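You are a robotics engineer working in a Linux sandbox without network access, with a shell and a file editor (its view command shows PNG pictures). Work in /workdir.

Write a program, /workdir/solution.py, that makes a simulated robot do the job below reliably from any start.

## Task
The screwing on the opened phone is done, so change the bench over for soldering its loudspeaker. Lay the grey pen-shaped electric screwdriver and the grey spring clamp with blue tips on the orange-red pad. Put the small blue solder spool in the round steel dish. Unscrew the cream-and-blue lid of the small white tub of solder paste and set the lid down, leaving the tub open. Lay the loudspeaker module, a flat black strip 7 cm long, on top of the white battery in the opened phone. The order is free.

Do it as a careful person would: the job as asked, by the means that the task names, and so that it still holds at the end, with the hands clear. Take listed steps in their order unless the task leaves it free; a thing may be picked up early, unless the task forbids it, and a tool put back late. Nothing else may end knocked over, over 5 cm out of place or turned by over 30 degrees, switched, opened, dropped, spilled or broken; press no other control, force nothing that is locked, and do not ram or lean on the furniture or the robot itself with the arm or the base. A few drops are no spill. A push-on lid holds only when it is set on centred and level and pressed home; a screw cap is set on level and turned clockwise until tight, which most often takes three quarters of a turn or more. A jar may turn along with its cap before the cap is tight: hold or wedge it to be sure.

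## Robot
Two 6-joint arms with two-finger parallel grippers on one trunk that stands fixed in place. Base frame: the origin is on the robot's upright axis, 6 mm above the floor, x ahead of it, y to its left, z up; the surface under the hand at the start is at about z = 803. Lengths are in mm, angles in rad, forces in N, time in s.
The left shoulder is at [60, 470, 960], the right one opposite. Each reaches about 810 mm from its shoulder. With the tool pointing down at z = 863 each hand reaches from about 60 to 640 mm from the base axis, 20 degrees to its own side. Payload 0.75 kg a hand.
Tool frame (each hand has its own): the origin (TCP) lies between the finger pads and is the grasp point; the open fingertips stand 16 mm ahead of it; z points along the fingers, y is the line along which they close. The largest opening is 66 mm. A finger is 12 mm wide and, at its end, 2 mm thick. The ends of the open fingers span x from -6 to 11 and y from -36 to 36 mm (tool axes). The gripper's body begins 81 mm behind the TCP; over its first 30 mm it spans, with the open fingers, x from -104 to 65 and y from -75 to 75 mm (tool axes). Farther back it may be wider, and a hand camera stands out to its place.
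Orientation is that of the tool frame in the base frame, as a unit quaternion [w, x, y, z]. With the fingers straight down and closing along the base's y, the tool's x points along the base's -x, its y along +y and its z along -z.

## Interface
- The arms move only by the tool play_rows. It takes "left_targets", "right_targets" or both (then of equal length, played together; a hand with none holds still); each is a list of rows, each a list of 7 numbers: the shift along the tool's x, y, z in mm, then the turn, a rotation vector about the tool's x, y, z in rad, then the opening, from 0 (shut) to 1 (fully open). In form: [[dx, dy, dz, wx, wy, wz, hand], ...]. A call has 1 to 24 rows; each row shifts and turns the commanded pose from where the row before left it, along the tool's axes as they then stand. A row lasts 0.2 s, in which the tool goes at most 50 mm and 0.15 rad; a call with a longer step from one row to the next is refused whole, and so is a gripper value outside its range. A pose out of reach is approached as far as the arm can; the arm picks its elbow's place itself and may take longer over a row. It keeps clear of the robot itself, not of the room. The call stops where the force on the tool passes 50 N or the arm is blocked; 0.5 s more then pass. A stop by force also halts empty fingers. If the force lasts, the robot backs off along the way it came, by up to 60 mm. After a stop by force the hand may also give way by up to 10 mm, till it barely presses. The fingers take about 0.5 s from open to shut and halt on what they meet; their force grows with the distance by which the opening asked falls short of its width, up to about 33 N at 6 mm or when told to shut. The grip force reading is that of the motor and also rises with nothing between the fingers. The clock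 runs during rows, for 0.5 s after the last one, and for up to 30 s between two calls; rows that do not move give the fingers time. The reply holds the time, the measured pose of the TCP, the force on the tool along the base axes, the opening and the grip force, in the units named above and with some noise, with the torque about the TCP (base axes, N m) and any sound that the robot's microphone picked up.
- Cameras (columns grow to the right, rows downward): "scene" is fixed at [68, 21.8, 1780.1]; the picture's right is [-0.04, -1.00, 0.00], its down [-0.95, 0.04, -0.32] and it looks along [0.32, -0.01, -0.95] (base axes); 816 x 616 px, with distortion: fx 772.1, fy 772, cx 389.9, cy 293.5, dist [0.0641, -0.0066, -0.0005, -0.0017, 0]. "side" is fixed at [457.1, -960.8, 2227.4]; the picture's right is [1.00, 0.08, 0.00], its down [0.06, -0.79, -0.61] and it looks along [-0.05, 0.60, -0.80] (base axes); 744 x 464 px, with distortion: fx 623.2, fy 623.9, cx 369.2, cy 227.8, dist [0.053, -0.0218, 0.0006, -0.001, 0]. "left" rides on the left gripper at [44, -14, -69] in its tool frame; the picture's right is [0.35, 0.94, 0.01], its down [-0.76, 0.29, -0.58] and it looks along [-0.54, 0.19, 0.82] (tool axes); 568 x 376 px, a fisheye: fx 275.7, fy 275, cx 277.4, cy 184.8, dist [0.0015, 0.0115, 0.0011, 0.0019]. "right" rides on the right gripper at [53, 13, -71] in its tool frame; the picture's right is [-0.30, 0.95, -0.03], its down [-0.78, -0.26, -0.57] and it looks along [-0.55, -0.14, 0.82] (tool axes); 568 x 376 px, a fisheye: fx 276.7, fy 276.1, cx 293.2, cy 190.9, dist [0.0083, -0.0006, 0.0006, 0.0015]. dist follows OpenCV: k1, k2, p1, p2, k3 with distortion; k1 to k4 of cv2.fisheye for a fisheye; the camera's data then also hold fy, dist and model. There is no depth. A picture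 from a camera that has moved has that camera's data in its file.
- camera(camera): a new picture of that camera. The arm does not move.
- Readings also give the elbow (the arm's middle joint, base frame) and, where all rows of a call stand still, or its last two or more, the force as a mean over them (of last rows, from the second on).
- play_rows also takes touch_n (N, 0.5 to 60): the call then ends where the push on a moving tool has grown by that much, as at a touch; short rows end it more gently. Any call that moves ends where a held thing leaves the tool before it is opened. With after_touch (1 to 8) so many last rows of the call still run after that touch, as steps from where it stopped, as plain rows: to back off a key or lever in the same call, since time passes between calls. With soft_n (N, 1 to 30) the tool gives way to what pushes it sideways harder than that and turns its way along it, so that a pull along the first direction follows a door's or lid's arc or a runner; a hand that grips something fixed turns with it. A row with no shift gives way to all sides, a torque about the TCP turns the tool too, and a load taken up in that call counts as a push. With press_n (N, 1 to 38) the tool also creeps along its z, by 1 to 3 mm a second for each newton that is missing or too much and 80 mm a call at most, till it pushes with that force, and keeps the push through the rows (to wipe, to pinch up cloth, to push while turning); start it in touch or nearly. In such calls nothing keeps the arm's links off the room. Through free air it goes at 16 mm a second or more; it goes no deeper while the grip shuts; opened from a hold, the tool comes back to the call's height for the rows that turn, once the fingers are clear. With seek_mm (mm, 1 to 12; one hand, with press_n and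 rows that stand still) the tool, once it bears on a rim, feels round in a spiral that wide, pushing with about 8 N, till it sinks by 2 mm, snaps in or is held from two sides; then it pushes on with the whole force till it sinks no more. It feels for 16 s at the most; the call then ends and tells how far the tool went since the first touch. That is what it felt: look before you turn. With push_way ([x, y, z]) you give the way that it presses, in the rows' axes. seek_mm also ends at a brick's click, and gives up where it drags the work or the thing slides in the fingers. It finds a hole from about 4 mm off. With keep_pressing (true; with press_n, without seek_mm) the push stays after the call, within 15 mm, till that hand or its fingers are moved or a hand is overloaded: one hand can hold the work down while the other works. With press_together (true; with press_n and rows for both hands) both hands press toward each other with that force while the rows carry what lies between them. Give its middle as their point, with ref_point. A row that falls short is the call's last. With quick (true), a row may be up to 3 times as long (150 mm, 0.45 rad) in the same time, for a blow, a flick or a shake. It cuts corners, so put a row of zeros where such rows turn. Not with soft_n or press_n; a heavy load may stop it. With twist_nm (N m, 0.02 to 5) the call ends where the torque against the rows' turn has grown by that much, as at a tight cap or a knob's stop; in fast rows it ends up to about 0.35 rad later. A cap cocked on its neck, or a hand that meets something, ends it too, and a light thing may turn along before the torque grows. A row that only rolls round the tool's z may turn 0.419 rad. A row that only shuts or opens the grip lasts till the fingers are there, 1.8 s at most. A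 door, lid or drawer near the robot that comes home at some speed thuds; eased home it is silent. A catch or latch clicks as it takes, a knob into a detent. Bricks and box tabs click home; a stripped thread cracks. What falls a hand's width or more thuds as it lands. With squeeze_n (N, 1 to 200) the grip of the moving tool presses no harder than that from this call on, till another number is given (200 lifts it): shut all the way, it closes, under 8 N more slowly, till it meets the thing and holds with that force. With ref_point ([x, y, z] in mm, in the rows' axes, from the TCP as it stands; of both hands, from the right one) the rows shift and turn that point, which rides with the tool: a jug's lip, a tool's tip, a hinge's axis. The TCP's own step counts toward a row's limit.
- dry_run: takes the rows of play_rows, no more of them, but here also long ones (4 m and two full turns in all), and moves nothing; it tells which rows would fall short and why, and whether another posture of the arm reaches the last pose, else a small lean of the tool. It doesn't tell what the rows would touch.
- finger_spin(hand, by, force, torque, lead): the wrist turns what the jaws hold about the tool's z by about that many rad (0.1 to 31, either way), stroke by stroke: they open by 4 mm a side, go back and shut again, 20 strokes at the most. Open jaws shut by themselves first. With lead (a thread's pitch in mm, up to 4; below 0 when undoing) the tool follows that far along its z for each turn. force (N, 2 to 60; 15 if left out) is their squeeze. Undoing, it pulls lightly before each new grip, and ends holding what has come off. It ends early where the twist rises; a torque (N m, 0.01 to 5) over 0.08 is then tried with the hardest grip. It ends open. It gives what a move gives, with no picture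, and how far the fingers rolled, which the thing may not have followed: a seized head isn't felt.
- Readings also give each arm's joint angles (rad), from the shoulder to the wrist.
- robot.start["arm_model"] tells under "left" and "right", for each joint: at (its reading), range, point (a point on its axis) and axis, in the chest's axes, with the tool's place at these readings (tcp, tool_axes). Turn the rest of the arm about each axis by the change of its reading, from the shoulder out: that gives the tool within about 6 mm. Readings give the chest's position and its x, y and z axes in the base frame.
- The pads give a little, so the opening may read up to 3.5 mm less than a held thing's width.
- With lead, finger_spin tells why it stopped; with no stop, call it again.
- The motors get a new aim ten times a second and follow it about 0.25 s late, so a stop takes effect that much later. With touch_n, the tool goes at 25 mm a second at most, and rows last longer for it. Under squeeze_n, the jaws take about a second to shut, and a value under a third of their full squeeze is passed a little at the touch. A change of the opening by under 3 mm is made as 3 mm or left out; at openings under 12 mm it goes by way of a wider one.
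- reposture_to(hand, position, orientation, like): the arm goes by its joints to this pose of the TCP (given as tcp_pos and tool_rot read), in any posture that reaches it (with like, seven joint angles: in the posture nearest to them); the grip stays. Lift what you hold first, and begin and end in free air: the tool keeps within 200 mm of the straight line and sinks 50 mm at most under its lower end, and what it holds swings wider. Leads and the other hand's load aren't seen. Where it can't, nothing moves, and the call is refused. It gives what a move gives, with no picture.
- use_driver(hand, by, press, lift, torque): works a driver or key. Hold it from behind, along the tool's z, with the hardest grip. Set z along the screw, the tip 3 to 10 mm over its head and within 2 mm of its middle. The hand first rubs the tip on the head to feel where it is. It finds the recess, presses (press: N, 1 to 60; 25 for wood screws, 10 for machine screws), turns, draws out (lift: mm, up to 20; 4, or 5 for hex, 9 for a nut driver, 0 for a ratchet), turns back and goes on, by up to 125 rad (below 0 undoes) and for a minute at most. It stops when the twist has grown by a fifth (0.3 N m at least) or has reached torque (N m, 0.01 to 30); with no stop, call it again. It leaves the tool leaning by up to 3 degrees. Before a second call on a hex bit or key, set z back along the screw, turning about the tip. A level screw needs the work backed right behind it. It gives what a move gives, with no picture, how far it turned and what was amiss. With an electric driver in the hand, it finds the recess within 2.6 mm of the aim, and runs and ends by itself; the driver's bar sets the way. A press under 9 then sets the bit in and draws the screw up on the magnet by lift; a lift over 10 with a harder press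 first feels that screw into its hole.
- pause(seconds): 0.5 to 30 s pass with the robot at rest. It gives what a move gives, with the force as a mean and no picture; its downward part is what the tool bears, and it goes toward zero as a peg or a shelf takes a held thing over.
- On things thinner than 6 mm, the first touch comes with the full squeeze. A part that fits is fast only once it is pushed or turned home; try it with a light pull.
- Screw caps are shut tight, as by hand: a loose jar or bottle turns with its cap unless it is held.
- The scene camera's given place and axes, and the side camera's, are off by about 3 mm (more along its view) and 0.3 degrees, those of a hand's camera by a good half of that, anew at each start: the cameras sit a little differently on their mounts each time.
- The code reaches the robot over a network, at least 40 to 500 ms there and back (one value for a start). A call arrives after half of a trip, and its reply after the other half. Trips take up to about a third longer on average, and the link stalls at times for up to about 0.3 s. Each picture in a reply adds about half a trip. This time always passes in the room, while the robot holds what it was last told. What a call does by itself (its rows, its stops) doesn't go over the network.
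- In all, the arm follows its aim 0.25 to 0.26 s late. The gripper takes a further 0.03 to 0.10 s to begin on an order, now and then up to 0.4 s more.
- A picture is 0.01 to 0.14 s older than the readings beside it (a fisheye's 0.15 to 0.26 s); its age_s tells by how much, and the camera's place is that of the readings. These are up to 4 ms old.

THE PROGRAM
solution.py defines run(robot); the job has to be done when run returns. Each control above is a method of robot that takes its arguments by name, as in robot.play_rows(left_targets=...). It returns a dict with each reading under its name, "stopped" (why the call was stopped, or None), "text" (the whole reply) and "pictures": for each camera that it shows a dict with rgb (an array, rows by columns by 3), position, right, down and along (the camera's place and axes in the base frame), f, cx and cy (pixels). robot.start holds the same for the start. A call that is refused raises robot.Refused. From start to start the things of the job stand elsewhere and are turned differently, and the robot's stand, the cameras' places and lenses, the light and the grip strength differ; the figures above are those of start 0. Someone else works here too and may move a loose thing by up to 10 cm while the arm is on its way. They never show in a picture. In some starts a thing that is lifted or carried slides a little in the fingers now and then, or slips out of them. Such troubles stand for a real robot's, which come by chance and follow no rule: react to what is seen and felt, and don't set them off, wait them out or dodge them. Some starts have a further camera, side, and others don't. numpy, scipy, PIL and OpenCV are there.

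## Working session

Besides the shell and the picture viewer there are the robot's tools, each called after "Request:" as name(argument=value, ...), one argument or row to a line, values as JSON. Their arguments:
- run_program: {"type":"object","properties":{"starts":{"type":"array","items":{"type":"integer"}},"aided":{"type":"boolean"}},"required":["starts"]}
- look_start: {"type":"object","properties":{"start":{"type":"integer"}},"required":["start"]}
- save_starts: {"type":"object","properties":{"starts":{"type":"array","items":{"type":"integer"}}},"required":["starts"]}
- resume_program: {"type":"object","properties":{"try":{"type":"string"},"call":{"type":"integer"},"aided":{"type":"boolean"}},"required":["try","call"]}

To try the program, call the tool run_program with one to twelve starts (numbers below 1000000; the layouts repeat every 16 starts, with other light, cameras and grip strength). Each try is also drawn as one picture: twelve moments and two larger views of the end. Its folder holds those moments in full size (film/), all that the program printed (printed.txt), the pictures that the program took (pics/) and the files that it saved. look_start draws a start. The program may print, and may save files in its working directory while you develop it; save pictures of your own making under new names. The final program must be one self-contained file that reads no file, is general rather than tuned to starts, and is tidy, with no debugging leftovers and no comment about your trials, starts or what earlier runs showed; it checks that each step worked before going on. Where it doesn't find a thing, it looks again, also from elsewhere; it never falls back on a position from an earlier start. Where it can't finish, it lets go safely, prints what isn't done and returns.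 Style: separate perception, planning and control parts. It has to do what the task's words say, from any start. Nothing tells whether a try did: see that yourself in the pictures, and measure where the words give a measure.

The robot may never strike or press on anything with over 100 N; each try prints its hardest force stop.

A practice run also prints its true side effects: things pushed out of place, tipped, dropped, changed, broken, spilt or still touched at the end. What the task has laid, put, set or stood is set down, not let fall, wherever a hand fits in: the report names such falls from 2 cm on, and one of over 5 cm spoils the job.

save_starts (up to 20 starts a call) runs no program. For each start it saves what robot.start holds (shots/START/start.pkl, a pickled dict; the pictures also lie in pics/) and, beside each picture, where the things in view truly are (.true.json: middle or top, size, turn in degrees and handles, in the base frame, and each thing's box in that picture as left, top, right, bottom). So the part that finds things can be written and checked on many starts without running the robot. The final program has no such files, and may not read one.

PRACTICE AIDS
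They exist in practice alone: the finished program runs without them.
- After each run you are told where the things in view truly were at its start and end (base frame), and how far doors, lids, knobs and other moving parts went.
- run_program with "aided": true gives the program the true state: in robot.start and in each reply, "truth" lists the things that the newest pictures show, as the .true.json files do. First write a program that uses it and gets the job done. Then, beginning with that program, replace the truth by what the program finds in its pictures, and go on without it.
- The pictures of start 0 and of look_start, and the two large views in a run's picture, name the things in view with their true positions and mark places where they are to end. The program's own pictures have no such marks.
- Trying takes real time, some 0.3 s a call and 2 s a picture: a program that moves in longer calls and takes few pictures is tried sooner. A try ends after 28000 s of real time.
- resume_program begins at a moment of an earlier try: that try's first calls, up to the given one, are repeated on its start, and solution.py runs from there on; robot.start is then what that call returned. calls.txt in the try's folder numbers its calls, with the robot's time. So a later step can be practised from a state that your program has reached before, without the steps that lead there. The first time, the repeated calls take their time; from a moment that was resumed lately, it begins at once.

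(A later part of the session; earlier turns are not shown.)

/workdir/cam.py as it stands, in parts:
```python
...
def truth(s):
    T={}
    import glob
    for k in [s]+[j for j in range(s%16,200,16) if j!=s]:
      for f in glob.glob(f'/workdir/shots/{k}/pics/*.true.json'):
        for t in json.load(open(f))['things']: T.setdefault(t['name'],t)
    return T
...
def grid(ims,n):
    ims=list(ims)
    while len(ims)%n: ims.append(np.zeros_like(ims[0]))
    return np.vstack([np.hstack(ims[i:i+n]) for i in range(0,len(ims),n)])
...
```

```bash
cd /workdir && ls && cat build.py && cat src/a_geometry.py src/b_views.py
```

```text
build.py
cam.py
dev_rec.py
dev_survey.py
kin.py
pics
runs
shots
sol.py
solution.py
src
start0
t1.py
t2.py
t3.py
t4.py
t5.py
t6.py
t7.py
t8.py
t9.py
v
import sys,glob
parts=[open(f).read().strip('\n') for f in sorted(glob.glob('/workdir/src/*.py'))]
open('/workdir/sol.py','w').write('\n\n\n'.join(parts)+'\n')
open('/workdir/solution.py','w').write('\n\n\n'.join(parts+[open(f).read() for f in sys.argv[1:]])+'\n')
"""Change a phone-repair bench over from screwing to soldering.

The parts, in order: geometry, perception, planning, control and the job.
Lengths are in mm and angles in rad. Poses are 4 x 4 matrices in the base frame.
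"""
import itertools
from dataclasses import dataclass, replace

import cv2
import numpy as np
from scipy import ndimage, sparse
from scipy.optimize import least_squares, minimize
from scipy.sparse.csgraph import dijkstra
from scipy.spatial.transform import Rotation

HANDS = ("left", "right")
SIDE = {"left": 1, "right": -1}


class Trouble(Exception):
    """A step did not work, or cannot be done as things stand."""


# =============================================================================
# Geometry: poses and the arms' kinematics
# =============================================================================

X, Y, Z = 0, 1, 2
UP = np.array([0.0, 0.0, 1.0])
UPPER_ARM = np.array([59.55, 0.0, 300.0])
FOREARM = 300.0
WRIST_TO_TCP = 199.7
FULL_OPENING = 66.0
FINGERTIP = np.array([2.5, 0.0, 16.0])  # midway between the fingers' ends, in tool axes
FINGER_HALF_WIDTH = 6.0
# Inside the joints' ranges, and away from a straight elbow and a straight wrist.
JOINT_LOW = np.array([-2.9, -1.7, 0.40, -2.85, 0.28, -2.88])
JOINT_HIGH = np.array([2.9, 1.16, 3.0, 2.85, 2.1, 2.88])


def spin(axis, angle):
    """Poses that turn about a coordinate axis."""
    angle = np.asarray(angle, float)
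    pose = np.zeros(angle.shape + (4, 4))
    i, j = (axis + 1) % 3, (axis + 2) % 3
    pose[..., axis, axis] = pose[..., 3, 3] = 1
    pose[..., i, i] = pose[..., j, j] = np.cos(angle)
    pose[..., j, i], pose[..., i, j] = np.sin(angle), -np.sin(angle)
    return pose


def shift(offset):
    """Poses that only shift."""
    offset = np.asarray(offset, float)
    pose = np.tile(np.eye(4), offset.shape[:-1] + (1, 1))
    pose[..., :3, 3] = offset
    return pose


def from_step(step):
    """Poses from six numbers: a shift and a rotation vector."""
    step = np.asarray(step, float)
    pose = shift(step[..., :3])
    pose[..., :3, :3] = Rotation.from_rotvec(step[..., 3:]).as_matrix()
    return pose


def step_between(first, second):
    """The shift and rotation vector, in the first pose's axes, that lead to the second."""
    pose = np.linalg.inv(first) @ second
    return np.concatenate([place_of(pose), Rotation.from_matrix(pose[..., :3, :3]).as_rotvec()], -1)


def place_of(pose):
    return pose[..., :3, 3]


def yaw_of(pose):
    return np.arctan2(pose[..., 1, 0], pose[..., 0, 0])


def apply(pose, points):
    """Points given in one pose's axes, in the frame of that pose."""
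    return np.asarray(points, float) @ pose[:3, :3].T + place_of(pose)


def norm(vectors):
    return np.linalg.norm(vectors, axis=-1)


def hand_pose(tips, yaw, pitch=0.0, lean=0.0):
    """The tool pose that has the fingertips at a point.

    The hand's camera looks toward yaw. Pitch tips the fingers that way and lean to the side.
    """
    return shift(tips) @ spin(Z, yaw) @ spin(X, lean) @ spin(Y, np.pi - pitch) @ shift(-FINGERTIP)


def tips_of(pose):
    return place_of(pose @ shift(FINGERTIP))


def shoulder_of(hand):
    return np.array([60.0, 470.0 * SIDE[hand], 960.0])


def arm_frames(hand, joints):
    """The forearm's and the wrist link's frames (at the wrist, x outward) and the tool pose."""
    waist, shoulder, elbow, twist, bend, roll = np.moveaxis(np.asarray(joints, float), -1, 0)
    way = -SIDE[hand]
    forearm = (shift(shoulder_of(hand)) @ spin(Z, way * waist) @ spin(Y, shoulder) @ shift(UPPER_ARM)
               @ spin(Y, elbow - np.pi / 2) @ shift([FOREARM, 0, 0]) @ spin(X, way * twist))
    wrist = forearm @ spin(Y, bend)
    return forearm, wrist, wrist @ spin(X, way * roll) @ (shift([WRIST_TO_TCP, 0, 0]) @ spin(Y, np.pi / 2))


def tool_pose(hand, joints):
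    return arm_frames(hand, joints)[2]


def joints_for(hand, pose):
    """Joint angles for tool poses. A pose out of reach gives a straight elbow."""
    way = -SIDE[hand]
    wrist = place_of(pose) - WRIST_TO_TCP * pose[..., :3, Z] - shoulder_of(hand)
    heading = np.arctan2(wrist[..., Y], wrist[..., X])
    rise = np.arctan2(wrist[..., Z], norm(wrist[..., :2]))
    span, upper = norm(wrist), norm(UPPER_ARM)
    upper_rise = rise + np.arccos(np.clip((upper**2 + span**2 - FOREARM**2) / (2 * upper * span), -1, 1))
    fore_rise = rise - np.arccos(np.clip((FOREARM**2 + span**2 - upper**2) / (2 * FOREARM * span), -1, 1))
    shoulder = np.arctan2(UPPER_ARM[Z], UPPER_ARM[X]) - upper_rise
    rest = spin(Y, fore_rise) @ spin(Z, -heading) @ pose @ spin(Y, -np.pi / 2)
    return np.stack([way * heading, shoulder, np.pi / 2 - fore_rise - shoulder,
                     way * np.arctan2(rest[..., 1, 0], -rest[..., 2, 0]),
                     np.arccos(np.clip(rest[..., 0, 0], -1, 1)),
                     way * np.arctan2(rest[..., 0, 1], rest[..., 0, 2])], -1)


def within_range(joints):
    return np.all((joints > JOINT_LOW) & (joints < JOINT_HIGH), -1)
# =============================================================================
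# Perception: pictures, and where the cameras and hands truly are
# =============================================================================

# Corners of one finger in tool axes, with y counted outward from its pad.
FINGER_CORNERS = np.array([(8.5, 0, 16), (-3.5, 0, 16), (8.5, 2, 16), (-3.5, 2, 16),
                           (22, 0, -45), (-19, 0, -45), (22, 24, -45), (-19, 24, -45)], float)


@dataclass(eq=False)
class View:
    """One picture. The camera's pose has x to the picture's right, y down and z along the view."""
    camera: str
    rgb: np.ndarray
    lens: dict
    given: np.ndarray  # the camera's pose as it was reported
    pose: np.ndarray  # and as it is best known
    valid: np.ndarray  # 1 where the picture shows the room and not the robot
    joints: np.ndarray = None
    opening: float = 0.0

    @classmethod
    def of(cls, camera, picture):
        pose = shift(picture["position"])
        left, _, right = np.linalg.svd(np.transpose([picture[axis] for axis in ("right", "down", "along")]))
        pose[:3, :3] = left @ right
        lens = {"fisheye": picture.get("model") == "fisheye",
                "focal": np.array([picture["f"], picture.get("fy", picture["f"])]),
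                "centre": np.array([picture["cx"], picture["cy"]]),
                "dist": np.r_[picture.get("dist", []), np.zeros(5)][:5]}
        rgb = np.ascontiguousarray(picture["rgb"], np.uint8)
        return cls(camera, rgb, lens, pose, pose, np.ones(rgb.shape[:2], np.uint8))

    def pixels_of(self, local):
        """Pixels of points given in the camera's axes."""
        k1, k2, k3, k4, k5 = self.lens["dist"]
        across = norm(local[..., :2]) + 1e-9
        angle = np.arctan2(across, local[..., Z])
        if self.lens["fisheye"]:
            square = angle**2
            bent = angle * (1 + square * (k1 + square * (k2 + square * (k3 + square * k4))))
            plane = local[..., :2] * (bent / across)[..., None]
        else:
            x, y = np.moveaxis(local[..., :2] / np.maximum(local[..., Z:], 1), -1, 0)
            square = x * x + y * y
            gain = 1 + square * (k1 + square * (k2 + square * k5))
            plane = np.stack([x * gain + 2 * k3 * x * y + k4 * (square + 2 * x * x),
                              y * gain + 2 * k4 * x * y + k3 * (square + 2 * y * y)], -1)
        in_view = angle < (1.02 if self.lens["fisheye"] else 0.95)
        return np.where(in_view[..., None], plane * self.lens["focal"] + self.lens["centre"], -1000.0)

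    def project(self, points):
        return self.pixels_of((points - place_of(self.pose)) @ self.pose[:3, :3])

    def pixel_size(self, point):
        return norm(point - place_of(self.pose)) / self.lens["focal"][0]


def sample(image, pixels):
    """An image's values at an array of pixels; zero outside it."""
    grid = pixels.astype(np.float32).reshape(-1, pixels.shape[-2], 2)
    return cv2.remap(image, grid, None, cv2.INTER_LINEAR).reshape(pixels.shape[:-1] + image.shape[2:])


def level_grid(low, high, height, cell):
    """Points of a level rectangle, indexed by x and then y."""
    xs, ys = np.meshgrid(np.arange(low[X], high[X], cell), np.arange(low[Y], high[Y], cell), indexing="ij")
    return np.stack([xs, ys, np.full_like(xs, height)], -1)
```

```bash
cd /workdir && cat src/e_space.py src/g_control.py dev_rec.py dev_survey.py cam.py
```

```text
# =============================================================================
# Planning: room for the arms, and paths through it
# =============================================================================

MARGIN = 12.0  # kept from obstacles wherever there is room


def ball_grid(xs, ys, zs, radius):
    return [(x, y, z, radius) for x, y, z in itertools.product(xs, ys, zs)]


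# The arm as balls (x, y, z, radius), in the frames that arm_frames gives.
FOREARM_BALLS = np.array(ball_grid((-20, -55, -90), (-20, 20), (0,), 34)
                         + ball_grid((-130, -170, -210, -250, -300), (0,), (0,), 36))
WRIST_BALLS = np.array(ball_grid((0, 25, 50), (0,), (0,), 28) + ball_grid((45,), (0,), (20,), 25))
GRIPPER_BALLS = np.array(ball_grid((-2, 24), np.linspace(-50, 50, 7), (-84,), 16)
                         + ball_grid((-20, 0), (0,), (-114,), 22)
                         + ball_grid((-42, -54, -66), (0,), (-128,), 11)
                         + ball_grid((-75,), (-11, 11), (-121,), 17)
                         + ball_grid((-97,), (-11, 11), (-111,), 17))
# One finger, with y counted outward from its pad.
FINGER_BALLS = np.array(ball_grid((-1, 6), (1,), (13,), 3) + ball_grid((-2, 7), (3,), (0,), 6)
                        + ball_grid((-4, 9), (7,), (-22,), 10) + ball_grid((-8, 12), (14,), (-52,), 17)
                        + ball_grid((10,), (28,), (-76,), 14))
HAND_CAMERA_RADIUS = 17.0


@dataclass
class Block:
    """An obstacle: a box about a pose, rounded by a radius."""
    pose: np.ndarray
    half: np.ndarray
    radius: float = 0.0

    @classmethod
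    def between(cls, frame, low, high, radius=0.0):
        low, high = np.array(low, float), np.array(high, float)
        return cls(frame @ shift((low + high) / 2), (high - low) / 2, radius)

    def distance(self, points):
        beyond = np.abs((points - place_of(self.pose)) @ self.pose[:3, :3]) - self.half
        return norm(np.maximum(beyond, 0)) + np.minimum(beyond.max(-1), 0) - self.radius


TRUNK = Block.between(np.eye(4), (-190, -600, 783), (190, 600, 833))
# The microscope as rounded boxes (low corner, high corner, radius), from the bench under its lens.
MICROSCOPE_PARTS = (((0, 0, 228), (0, 0, 370), 37),  # body
                    ((-14, -14, 208), (14, 14, 230), 14),  # lens ring
                    ((-45, -9, 148), (-45, -9, 190), 4),  # needle of the hanging probe
                    ((-45, -9, 185), (-45, -9, 320), 8),  # its handle
                    ((-48, -60, 280), (250, -9, 335), 0),  # its holder and lead
                    ((-20, -54, 368), (42, 54, 425), 0),  # head
                    ((-55, -50, 410), (0, 50, 500), 0),  # eyepiece tubes
                    ((-85, -50, 455), (-30, 50, 520), 0),  # eyepieces
                    ((30, -30, 285), (280, 55, 385), 0))  # focus drive and boom


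@dataclass
class Body:
    """The shape of one arm, with its fingers at some opening and whatever they hold."""
    hand: str
    camera: np.ndarray
    opening: float = FULL_OPENING
    load: np.ndarray = None

    def tool_balls(self):
        finger = FINGER_BALLS + [0, self.opening / 2, 0, 0]
        parts = [GRIPPER_BALLS, [[*self.camera, HAND_CAMERA_RADIUS]], finger, finger * [1, -1, 1, 1]]
        return np.vstack(parts + ([] if self.load is None else [self.load]))

    def balls(self, joints):
        """The balls' centres in the base frame, and their radii."""
        groups = (FOREARM_BALLS, WRIST_BALLS, self.tool_balls())
        centres = [group[:, :3] @ np.swapaxes(frame[..., :3, :3], -1, -2) + frame[..., None, :3, 3]
                   for group, frame in zip(groups, arm_frames(self.hand, joints))]
        return np.concatenate(centres, -2), np.vstack(groups)[:, 3]


@dataclass
class Space:
    """What one arm has to keep clear of: blocks, and the other arm's balls."""
    body: Body
    blocks: list
    other: tuple = None

    def clearance(self, joints):
        """The distance to the nearest obstacle; far below zero outside the joints' ranges."""
        centres, radii = self.body.balls(joints)
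        gaps = [(block.distance(centres) - radii).min(-1) for block in self.blocks]
        if self.other is not None:
            others, other_radii = self.other
            squares = (centres**2).sum(-1)[..., None] + (others**2).sum(-1) - 2 * centres @ others.T
            gaps.append((np.sqrt(np.abs(squares)) - other_radii - radii[:, None]).min((-1, -2)))
        return np.where(within_range(joints), np.min(gaps, 0), -1000.0)

    def clearance_at(self, poses):
        return self.clearance(joints_for(self.body.hand, poses))

    def is_free(self, start, end):
        """Whether the straight way keeps the margin, or at least what its ends keep."""
        joints = straight_way(self.body.hand, start, end, 10.0, 0.06)
        if np.abs(np.diff(joints, axis=0)).max() > 0.35:
            return False
        gaps = self.clearance(joints)
        return bool(np.all(gaps >= np.minimum(np.linspace(*np.minimum(gaps[[0, -1]], MARGIN), len(gaps)),
                                              max(min(gaps[0], gaps[-1]), MARGIN / 2)) - 1))


def straight_way(hand, start, end, stride, turn):
    """Joint angles along a straight line of the TCP. The tool turns the way its joints allow."""
    ends = joints_for(hand, np.array([start, end]))
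    rough = tool_pose(hand, np.linspace(*ends, 13))
    fastest_turn = 12 * norm(step_between(rough[:-1], rough[1:])[:, 3:]).max()
    count = 2 + int(max(norm(place_of(end) - place_of(start)) / stride, fastest_turn / turn))
    poses = tool_pose(hand, np.linspace(*ends, count))
    poses[:, :3, 3] = np.linspace(place_of(start), place_of(end), count)
    return joints_for(hand, poses)


def find_route(space, start, goal):
    """Poses, the goal last, with free straight ways between them: a lazily checked road map."""
    if space.is_free(start, goal):
        return [goal]
    hand, random = space.body.hand, np.random.default_rng(0)
    ends = joints_for(hand, np.array([start, goal]))
    for spread in (1.0, 2.0):
        share = np.clip(random.uniform(-0.3, 1.3, (2, 900, 1)), 0, 1)
        poses = tool_pose(hand, ends[0] + share[0] * (ends[1] - ends[0])
                          + spread * random.normal(0, [0, 0, 0, 0.08, 0.08, 0.25], (900, 6)))
        poses[:, :3, 3] = (place_of(start) + share[1] * (place_of(goal) - place_of(start))
                           + spread * random.normal([-20, 15 * SIDE[hand], 8], [35, 45, 14], (900, 3)))
        nodes = np.concatenate([[start, goal], poses[space.clearance_at(poses) > MARGIN + 3][:90]])
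        joints, places = joints_for(hand, nodes), place_of(nodes) * [1, 1, 2]
        costs = norm(places[:, None] - places) + 40 * norm(joints[:, None] - joints) + 25
        checked = set()
        while len(checked) < 600:
            before = dijkstra(costs, indices=0, return_predecessors=True)[1]
            if before[1] < 0:
                break
            route = [1]
            while route[0] != 0:
                route.insert(0, before[route[0]])
            for a, b in zip(route, route[1:]):
                if (a, b) not in checked:
                    checked.add((a, b))
                    if not space.is_free(nodes[a], nodes[b]):
                        costs[a, b] = costs[b, a] = np.inf
                        break
            else:
                return list(nodes[route[1:]])
    raise Trouble(f"no free way for the {hand} arm")
# =============================================================================
# Control: one soft arm and its gripper
# =============================================================================

ROWS_PER_CALL = 24
DEAD_BAND = np.array([2.5, 17.0, 7.0, 2.0, 3.0, 2.0]) / 1000  # how far each joint trails its command
STIFFNESS = np.array([170.0, 140.0, 280.0]) * 1000  # of the first three joints, N mm / rad


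class Arm:
    """Moves a hand to true poses, making up for its joints' offsets and friction."""

    def __init__(self, link, hand, calibration):
        self.link, self.hand, self.calibration = link, hand, calibration
        self.lead = np.zeros(6)  # by which the commanded joint angles are ahead of the read ones
        self.lead_from = self.read_joints()
        self.order = self.width / FULL_OPENING
        self.load = None

    def read(self, name):
        return np.asarray(self.link.readings[f"{self.hand}_{name}"], float)

    def read_joints(self):
        pose = tool_pose(self.hand, np.delete(self.read("joint angles"), 2))
        pose[:3, 3] = self.read("tcp_pos")
        return joints_for(self.hand, pose)

    @property
    def joints(self):
        return self.calibration.true_joints(self.hand, self.read_joints())

    @property
    def pose(self):
        return tool_pose(self.hand, self.joints)

    @property
    def width(self):
        return float(self.read("gripper_width"))

    def play(self, steps, **options):
        """Play tool steps at the ordered opening. Raises Trouble if they were cut short."""
        rows = [[*map(float, step), float(np.clip(self.order, 0, 1))] for step in steps]
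        for first in range(0, len(rows), ROWS_PER_CALL):
            reply = self.link.play(**{f"{self.hand}_targets": rows[first:first + ROWS_PER_CALL]}, **options)
            short = [line for line in reply["text"].splitlines() if "out of reach" in line]
            if reply["stopped"] or short:
                self.lead, self.lead_from = self.lead_by_force(), self.read_joints()
                raise Trouble(f"the {self.hand} arm stopped: {reply['stopped'] or short[0]}")

    def lead_by_force(self):
        """The command's lead as the motors' effort shows it, for when a stop has reset it."""
        joints = self.read_joints() + 1e-4 * np.vstack([np.zeros(6), np.eye(6)[:3]])
        wrists = place_of(arm_frames(self.hand, joints)[0])
        return np.r_[-(wrists[1:] - wrists[0]) / 1e-4 @ self.read("force") / STIFFNESS, 0, 0, 0]

    def follow(self, way, **options):
        """Run through true joint angles, leading each moving joint by its dead band."""
        start = self.read_joints()
        lead = self.lead + self.lead_from - start
        commands, last = [start + lead], start
        for aim in self.calibration.read_joints(self.hand, way):
            moving = np.abs(aim - last) > 4e-4
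            sense = np.sign(aim - last)
            lead = np.where(moving & (sense * lead < DEAD_BAND), sense * DEAD_BAND, lead)
            commands.append(aim + lead)
            last = np.where(moving, aim, last)
        poses = tool_pose(self.hand, np.array(commands))
        self.play(step_between(poses[:-1], poses[1:]), **options)
        self.lead_from = self.read_joints()
        arrived = np.abs(self.lead_from - start) > np.maximum(0.0025, 0.5 * np.abs(last - start))
        self.lead = np.where(arrived, np.clip(lead, -DEAD_BAND, DEAD_BAND), commands[-1] - self.lead_from)

    def move(self, route, stride=25.0, within=1.5, **options):
        """Go along straight lines through poses, and close in on the last."""
        poses = [self.pose, *route]
        self.follow(np.vstack([straight_way(self.hand, a, b, stride, 0.085)[1:]
                               for a, b in zip(poses, poses[1:])]), **options)
        for _ in range(4):
            miss = step_between(self.pose, route[-1])
            if norm(miss[:3]) < within and norm(miss[3:]) < 0.015 * within:
                break
            self.follow(straight_way(self.hand, self.pose, route[-1], stride, 0.085)[1:])

    def open_to(self, width, **options):
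        self.order = width / FULL_OPENING
        self.play(np.zeros((2, 6)), **options)


class Link:
    """The robot, and its latest readings."""

    def __init__(self, robot):
        self.robot, self.readings = robot, robot.start

    def play(self, **arguments):
        try:
            self.readings = self.robot.play_rows(**arguments)
        except self.robot.Refused as refusal:
            raise Trouble(f"a move was refused: {refusal}") from refusal
        return self.readings

    def picture(self, camera):
        return self.robot.camera(camera=camera)["pictures"][camera]
import pickle, time, traceback
np.set_printoptions(suppress=True, linewidth=200, precision=1)
class Rec:
    def __init__(s, robot):
        s.robot=robot; s.start=robot.start; s.Refused=robot.Refused; s.log=[('start',{},robot.start)]
    def __getattr__(s, name):
        def f(**k):
            r=getattr(s.robot,name)(**k); s.log.append((name,k,r)); return r
        return f
    def dump(s): pickle.dump(s.log,open('log.pkl','wb'))
def things_of(r):
    T=r['truth']; T=T['things'] if isinstance(T,dict) else T
    return {t['name']:t for t in T}
class NoCal:
    def true_joints(s,h,q): return q
    def read_joints(s,h,q): return q
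SURVEY={'left':[(-240,250,150,-25,0),(-200,300,100,-85,0),(-215,215,75,60,0),(-215,170,60,-60,25),(-230,300,70,0,15)],
        'right':[(-235,-110,150,20,0),(-200,-170,90,-55,0),(-70,-100,100,140,0),(-170,-110,80,85,0),(-215,40,60,65,30)]}
def run(robot):
    robot=Rec(robot)
    try:
        link=Link(robot);arms={h:Arm(link,h,NoCal()) for h in HANDS}
        T=things_of(robot.start);z=T['solder paste tub']['foot_top_z'][0];s=T['heat pad']['size'][0]/297
        B=shift([*T['heat pad']['centre'][:2],z])@spin(Z,np.radians(T['heat pad']['yaw']+90))
        M=B@shift([-93*s,111*s,0])
        blocks=[TRUNK,Block.between(B,(-260,-900,-50),(600,500,35))]+[Block.between(M,np.array(a)*s,np.array(b)*s,r*s) for a,b,r in MICROSCOPE_PARTS]
        for h,a in arms.items(): a.move([hand_pose([300,480*SIDE[h],1010],0)],stride=35,within=30)
        link.picture('scene')
        for h,a in arms.items():
            sp=Space(Body(h,np.array([53,-13*SIDE[h],-79.])),blocks)
            for i,(x,y,zz,yaw,pitch) in enumerate(SURVEY[h]):
                g=B@hand_pose([x*s,y*s,zz],np.radians(yaw),np.radians(pitch))
                G=shift(np.random.default_rng(0).normal(0,1,(300,3))*np.linspace(0,40,300)[:,None])@g
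                c=sp.clearance_at(G);k=np.argmin(norm(place_of(G)-place_of(g))+1000*(c<22))
                if k: print(h,i,c[0].round(),place_of(G[k])-place_of(g))
                a.move(find_route(sp,a.pose,G[k]),within=10)
                link.picture(h)
            if h=='left': a.move([hand_pose([300,400,z+70],-.5)],stride=35,within=30)
        link.picture('scene')
        if 'side' in robot.start['pictures']: link.picture('side')
    finally: robot.dump()
import numpy as np, cv2, pickle, json
class Cam:
    def __init__(s,p):
        s.rgb=p.get('rgb'); s.pos=np.array(p['position'],float)
        R=np.array([p['right'],p['down'],p['along']],float)
        u,_,vt=np.linalg.svd(R); s.R=u@vt
        s.fx=p['f'];s.fy=p.get('fy',p['f']);s.cx=p['cx'];s.cy=p['cy'];s.d=np.array(p.get('dist',[0]*5),float);s.fish=p.get('model')=='fisheye'
    def project(s,P):
        Q=(np.asarray(P,float)-s.pos)@s.R.T
        x,y,z=Q[...,0],Q[...,1],Q[...,2]
        d=s.d
        if s.fish:
            r=np.hypot(x,y)+1e-9; t=np.arctan2(r,z); t2=t*t
            k=t*(1+t2*(d[0]+t2*(d[1]+t2*(d[2]+t2*d[3]))))/r
            a,b=x*k,y*k
        else:
            x=x/z;y=y/z;r2=x*x+y*y;k=1+r2*(d[0]+r2*(d[1]+r2*d[4]))
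            a=x*k+2*d[2]*x*y+d[3]*(r2+2*x*x); b=y*k+d[2]*(r2+2*y*y)+2*d[3]*x*y
        return np.stack([s.fx*a+s.cx,s.fy*b+s.cy],-1)
    def ortho(s,z,x0,x1,y0,y1,res=1.0):
        xs=np.arange(x1,x0,-res);ys=np.arange(y1,y0,-res)
        X,Y=np.meshgrid(xs,ys,indexing='ij')
        uv=s.project(np.stack([X,Y,np.full_like(X,z,dtype=float)],-1)).astype(np.float32)
        return cv2.remap(s.rgb,uv[...,0],uv[...,1],cv2.INTER_CUBIC)
def load(s): return pickle.load(open(f'/workdir/shots/{s}/start.pkl','rb'))
def truth(s):
    T={}
    import glob
    for k in [s]+[j for j in range(s%16,200,16) if j!=s]:
      for f in glob.glob(f'/workdir/shots/{k}/pics/*.true.json'):
        for t in json.load(open(f))['things']: T.setdefault(t['name'],t)
    return T
def save(n,im): cv2.imwrite('/workdir/v/'+n,im[...,::-1] if im.ndim==3 else im)
def grid(ims,n):
    ims=list(ims)
    while len(ims)%n: ims.append(np.zeros_like(ims[0]))
    return np.vstack([np.hstack(ims[i:i+n]) for i in range(0,len(ims),n)])
def bench(s):
    T=truth(s)
    sc=(T['red test probe']['centre'][2]-T['solder paste tub']['foot_top_z'][0])/224.
    a=np.array(T['heat pad']['centre'][:2]);b=np.array(T['red test probe']['centre'][:2])
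    yaw=np.radians(T['heat pad']['yaw']+90)
    R=np.array([[np.cos(yaw),-np.sin(yaw),0],[np.sin(yaw),np.cos(yaw),0],[0,0,1]])
    return np.array([a[0],a[1],T['solder paste tub']['foot_top_z'][0]]),R,sc
from scipy.spatial.transform import Rotation as Rot
def q2R(q): return Rot.from_quat([q[1],q[2],q[3],q[0]]).as_matrix()
```

```bash
cd /workdir && cat t8.py t9.py t5.py; ls runs runs/005_start2 runs/005_start2/pics shots/0 shots/0/pics
```

```text
from sol import *
import pickle,cam
ims=[]
def views(s,run='005'):
    L=pickle.load(open(f'runs/{run}_start{s}/log.pkl','rb'));out=[]
    for n,k,r in L:
        if 'left_tcp_pos' in r: last=r
        for c,p in r['pictures'].items():
            v=View.of(c,p)
            if c in HANDS:
                T=tool_pose(c,np.delete(last[c+'_joint angles'],2));T[:3,3]=last[c+'_tcp_pos'];v.mount=np.linalg.inv(T)@v.given;v.opening=last[c+'_gripper_width']
            out.append(v)
    return out
if __name__=='__main__':
  for s,h in[(8,'left'),(12,'right')]:
    V=[v for v in views(s) if v.camera==h];v=V[0]
    print(np.array([step_between(v.mount,u.mount) for u in V]).round(4))
    im=np.mean([np.log(v.rgb+8.) for v in V],0);im=((im-2.5)/2.9*255).clip(0,255).astype(np.uint8);im=cv2.resize(im,None,fx=1.5,fy=1.5,interpolation=cv2.INTER_CUBIC)
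    for sg in(1,-1):
        P=(FINGER_CORNERS+[0,33,0])*[1,sg,1]
        for a,b in[(0,1),(0,2),(1,3),(0,4),(1,5),(2,6),(3,7),(4,5),(4,6)]:
            uv=v.pixels_of(apply(np.linalg.inv(v.mount),np.linspace(P[a],P[b],13)));uv=(uv[uv[:,0]>-999]+.5)*1.5-.5
            for u in uv: cv2.circle(im,tuple((u*8).astype(int)),8,(255,255,0),-1,cv2.LINE_AA,3)
    ims.append(im)
  cam.save('h.jpg',cam.grid(ims,2))
from t8 import *
np.set_printoptions(suppress=True,linewidth=200,precision=2)
D=[]
for run,s in[('005',k) for k in(2,5,8,12,14,15)]+[('003',0),('003',6)]:
    A=views(s,run)
    for h in HANDS:
        V=[v for v in A if v.camera==h];v=V[0]
        m=v.mount@from_step(np.mean([step_between(v.mount,u.mount) for u in V],0))
        D.append((v,m,np.mean([np.log(u.rgb.mean(2)+8) for u in V],0).astype(np.float32),np.mean([u.opening for u in V])))
C0=np.array([(8.5,0,16),(-3.5,0,16),(8.5,2,16),(-19,4,-45),(22,24,-45)],float)
def pts(C,v,m,w,off):
    U=[];N=[]
    for sg in(1,-1):
        P=(C+[0,w/2,0])*[1,sg,1]
        for a,b,t in[(4,2,np.linspace(.45,.95,8)),(0,1,np.linspace(.25,.75,6)),(1,3,np.linspace(.05,.55,8))]:
            f=lambda t:v.pixels_of(apply(np.linalg.inv(m),P[a]+t[:,None]*(P[b]-P[a])-off))
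            u=f(t);d=f(t+.01)-u;d/=norm(d)[:,None];U.append(u);N.append(sg*d[:,::-1]*[-1,1])
    return np.vstack(U),np.vstack(N)
C=C0;off=np.zeros((len(D),3))
for it in range(3):
    O=[]
    for (v,m,im,w),o in zip(D,off):
        u,n=pts(C,v,m,w,o);k=np.arange(-14,14.1,.25);pr=sample(im,u[:,None]+k[:,None]*n[:,None])
        g=ndimage.gaussian_filter1d(pr,3,axis=1,order=1);O.append((u+k[g.argmax(1)][:,None]*n,n))
    def res(x):
        C=x[:15].reshape(5,3);off=x[15:].reshape(-1,3)
        return np.concatenate([((pts(C,v,m,w,o)[0]-u)*n).sum(1) for (v,m,im,w),o,(u,n) in zip(D,off,O)]+[off.ravel()/6,((C-C0)*[[.3,.3,3],[.3,.3,3],[.3,.3,3],[.01,.01,3],[.01,.01,3]]).ravel(),[3*(C[0,1]-C[1,1]),3*(C[0,0]-C[2,0])]])
    f=least_squares(res,np.r_[C.ravel(),off.ravel()],loss='soft_l1');C=f.x[:15].reshape(5,3);off=f.x[15:].reshape(-1,3)
print(C,off.T,off.mean(0),np.percentile(abs(f.fun),[50,90,99]),[round(d[3],1) for d in D[:4]],sep='\n')
from cam import *
import sys, itertools
def line(im,c,a,b,col,k,off):
    P=np.linspace(a,b,6);uv=(c.project(P)-off+.5)*k-.5
    cv2.polylines(im,[(uv*16).astype(np.int32)],False,col,1,cv2.LINE_AA,4)
def box(im,c,f,lo,hi,col,k,off):
    C=list(itertools.product(*zip(lo,hi)))
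    for a,b in itertools.combinations(C,2):
        if sum(x!=y for x,y in zip(a,b))==1: line(im,c,f(np.array(a)),f(np.array(b)),col,k,off)
def cyl(im,c,f,a,b,r,col,k,off):
    a=np.array(a,float);b=np.array(b,float);n=(b-a)/np.linalg.norm(b-a);u=np.cross(n,[0.1,1,0.3]);u/=np.linalg.norm(u);v=np.cross(n,u)
    t=np.linspace(0,2*np.pi,17)
    for e in(a,b):
        P=[f(e+r*(np.cos(x)*u+np.sin(x)*v)) for x in t]
        for i in range(16): line(im,c,P[i],P[i+1],col,k,off)
HB=[((-14,-62,-98),(36,62,-70)),((-36,-16,-132),(16,16,-95)),((-112,-22,-140),(-60,22,-92)),((-6,-36,10),(11,36,16)),((-22,-60,-66),(24,60,-45))]
MC=[((-93,111,205),(-93,111,245),31),((-93,111,245),(-93,111,380),36),((-138,102,145),(-138,102,303),8),((-98,143,415),(-160,143,505),17),((-98,79,415),(-160,79,505),17)]
MB=[((-112,58,372),(-52,164,422)),((-140,52,290),(150,70,325)),((-55,85,290),(10,140,375))]
ims=[]
for s,cn in [(int(a[:-1]),{'s':'side','c':'scene'}[a[-1]]) for a in sys.argv[1:]]:
    d=load(s);c=Cam(d['pictures'][cn]);o,R,sc=bench(s)
    f=lambda p:o+R@p*sc
    k=2.5;off=(c.project(f(np.array([-150,60,280])))-[160,120]).astype(int).clip(0,[744-320,464-240])
    im=cv2.resize((255*(c.rgb[off[1]:off[1]+240,off[0]:off[0]+320]/255.)**.6).astype(np.uint8),None,fx=k,fy=k,interpolation=cv2.INTER_CUBIC)
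    for a,b,r in MC: cyl(im,c,f,a,b,r,(0,255,0),k,off)
    for a,b in MB: box(im,c,f,a,b,(0,0,255),k,off)
    for h in['right']:
        g=lambda p:np.array(d[h+'_tcp_pos'])+q2R(d[h+'_tool_rot'])@p
        for a,b in HB: box(im,c,g,a,b,(255,255,0),k,off)
    box(im,c,lambda p:p,(-190,-600,783),(190,600,833),(255,0,0),k,off)
    ims.append(im)
save('h.jpg',grid(ims,2))
runs:
002_start0
003_start0
003_start2
003_start6
004_start6
005_start12
005_start14
005_start15
005_start2
005_start5
005_start8

runs/005_start2:
calls.txt
film
film.png
log.pkl
pics
printed.txt
solution.py

runs/005_start2/pics:
000_left.json
000_left.png
000_right.json
000_right.png
000_scene.json
000_scene.png
000_side.json
000_side.png
004_scene.json
004_scene.png
006_left.json
006_left.png
009_left.json
009_left.png
013_left.json
013_left.png
017_left.json
017_left.png
019_left.json
019_left.png
023_right.json
023_right.png
026_right.json
026_right.png
030_right.json
030_right.png
033_right.json
033_right.png
035_right.json
035_right.png
036_scene.json
036_scene.png
037_side.json
037_side.png

shots/0:
pics
start.pkl

shots/0/pics:
000_left.json
000_left.png
000_left.true.json
000_right.json
000_right.png
000_right.true.json
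000_scene.json
000_scene.png
000_scene.true.json
000_side.json
000_side.png
000_side.true.json
```

```bash
cd /workdir && cat > t10.py <<'E'
import cv2,glob,sys,cam
f=sorted(glob.glob(f'runs/{sys.argv[1]}/pics/*left.png')+glob.glob(f'runs/{sys.argv[1]}/pics/*right.png'))
cv2.imwrite('v/h.jpg',cam.grid([cv2.imread(x) for x in f],3))
E
python3 t10.py 005_start2; python3 -c "
import cam,json
T=cam.truth(2)
for k,t in T.items(): print(k,{a:b for a,b in t.items() if a not in('name','box')})
" | cut -c1-260
```

```text
electric screwdriver {'centre': [372.0, -131.0, 749.0], 'size': [141.0, 15.0, 15.0], 'yaw': -79.0, 'tilt': 4, 'foot_top_z': [740.0, 758.0]}
heat pad {'centre': [492.0, -55.0, 755.0], 'size': [272.0, 170.0, 11.0], 'yaw': -87.0, 'tilt': 0, 'foot_top_z': [750.0, 761.0]}
solder spool {'centre': [315.0, 94.0, 753.0], 'size': [31.0, 52.0, 26.0], 'yaw': 77.0, 'tilt': 0, 'foot_top_z': [740.0, 766.0]}
parts dish {'top': [301.0, 259.0, 742.0], 'size': [43.0, 43.0], 'yaw': -79.0}
solder paste tub {'centre': [301.0, 140.0, 749.0], 'size': [32.0, 32.0, 17.0], 'yaw': -81.0, 'tilt': 0, 'foot_top_z': [740.0, 757.0]}
loudspeaker module {'centre': [332.0, 34.0, 742.0], 'size': [66.0, 18.0, 4.0], 'yaw': 3.0, 'tilt': 0, 'foot_top_z': [740.0, 744.0]}
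phone battery {'centre': [312.0, -53.0, 747.0], 'size': [77.0, 65.0, 4.0], 'yaw': -83.0, 'tilt': 0, 'foot_top_z': [745.0, 749.0]}
spring clamp {'centre': [315.0, -264.0, 746.0], 'size': [76.0, 19.0, 11.0], 'yaw': -1.0, 'tilt': 0, 'foot_top_z': [740.0, 752.0]}
red test probe {'centre': [360.0, 31.0, 946.0], 'size': [144.0, 14.0, 14.0], 'yaw': 113.0, 'tilt': 90, 'foot_top_z': [874.0, 1018.0]}
focus knob {'centre': [475.0, 83.0, 1064.0], 'handles': [[475.0, 85.0, 1064.0]], 'moves': 'turns', 'axis': [-0.06, 1.0, 0.0], 'pivot': [475.0, 85.0, 1064.0], 'now': -0.0, 'shut_open': [-150.0, 150.0]}
microscope head {'centre': [400.0, 41.0, 1064.0], 'moves': 'slides', 'axis': [0.0, 0.0, 1.0], 'now': -0.0, 'shut_open': [-19.0, 19.0]}
flat screwdriver {'centre': [404.0, 256.0, 765.0], 'size': [193.0, 23.0, 23.0], 'yaw': -83.0, 'tilt': 2, 'foot_top_z': [750.0, 779.0]}
sprung jaw {'centre': [408.0, 210.0, 752.0], 'handles': [[413.0, 210.0, 755.0]], 'moves': 'slides', 'axis': [1.0, 0.01, 0.0], 'now': -0.0, 'shut_open': [0.0, 14.0]}
loosen button {'centre': [375.0, -143.0, 758.0], 'handles': [[375.0, -143.0, 759.0]], 'moves': 'slides', 'axis': [-0.08, 0.0, -1.0], 'now': -0.0, 'shut_open': [0.0, 1.0]}
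hex bolt {'centre': [386.0, 150.0, 746.0], 'size': [17.0, 12.0, 14.0], 'yaw': -79.0, 'tilt': 15, 'foot_top_z': [737.0, 755.0]}
tighten button {'centre': [372.0, -127.0, 758.0], 'handles': [[372.0, -127.0, 759.0]], 'moves': 'slides', 'axis': [-0.08, 0.0, -1.0], 'now': -0.0, 'shut_open': [0.0, 1.0]}
plastic block {'centre': [412.0, 153.0, 744.0], 'size': [15.0, 31.0, 6.0], 'yaw': -87.0, 'tilt': 0, 'foot_top_z': [740.0, 747.0]}
tub lid {'centre': [301.0, 140.0, 759.0], 'size': [35.0, 35.0, 3.0], 'yaw': -81.0, 'tilt': 0, 'foot_top_z': [757.0, 760.0]}
```

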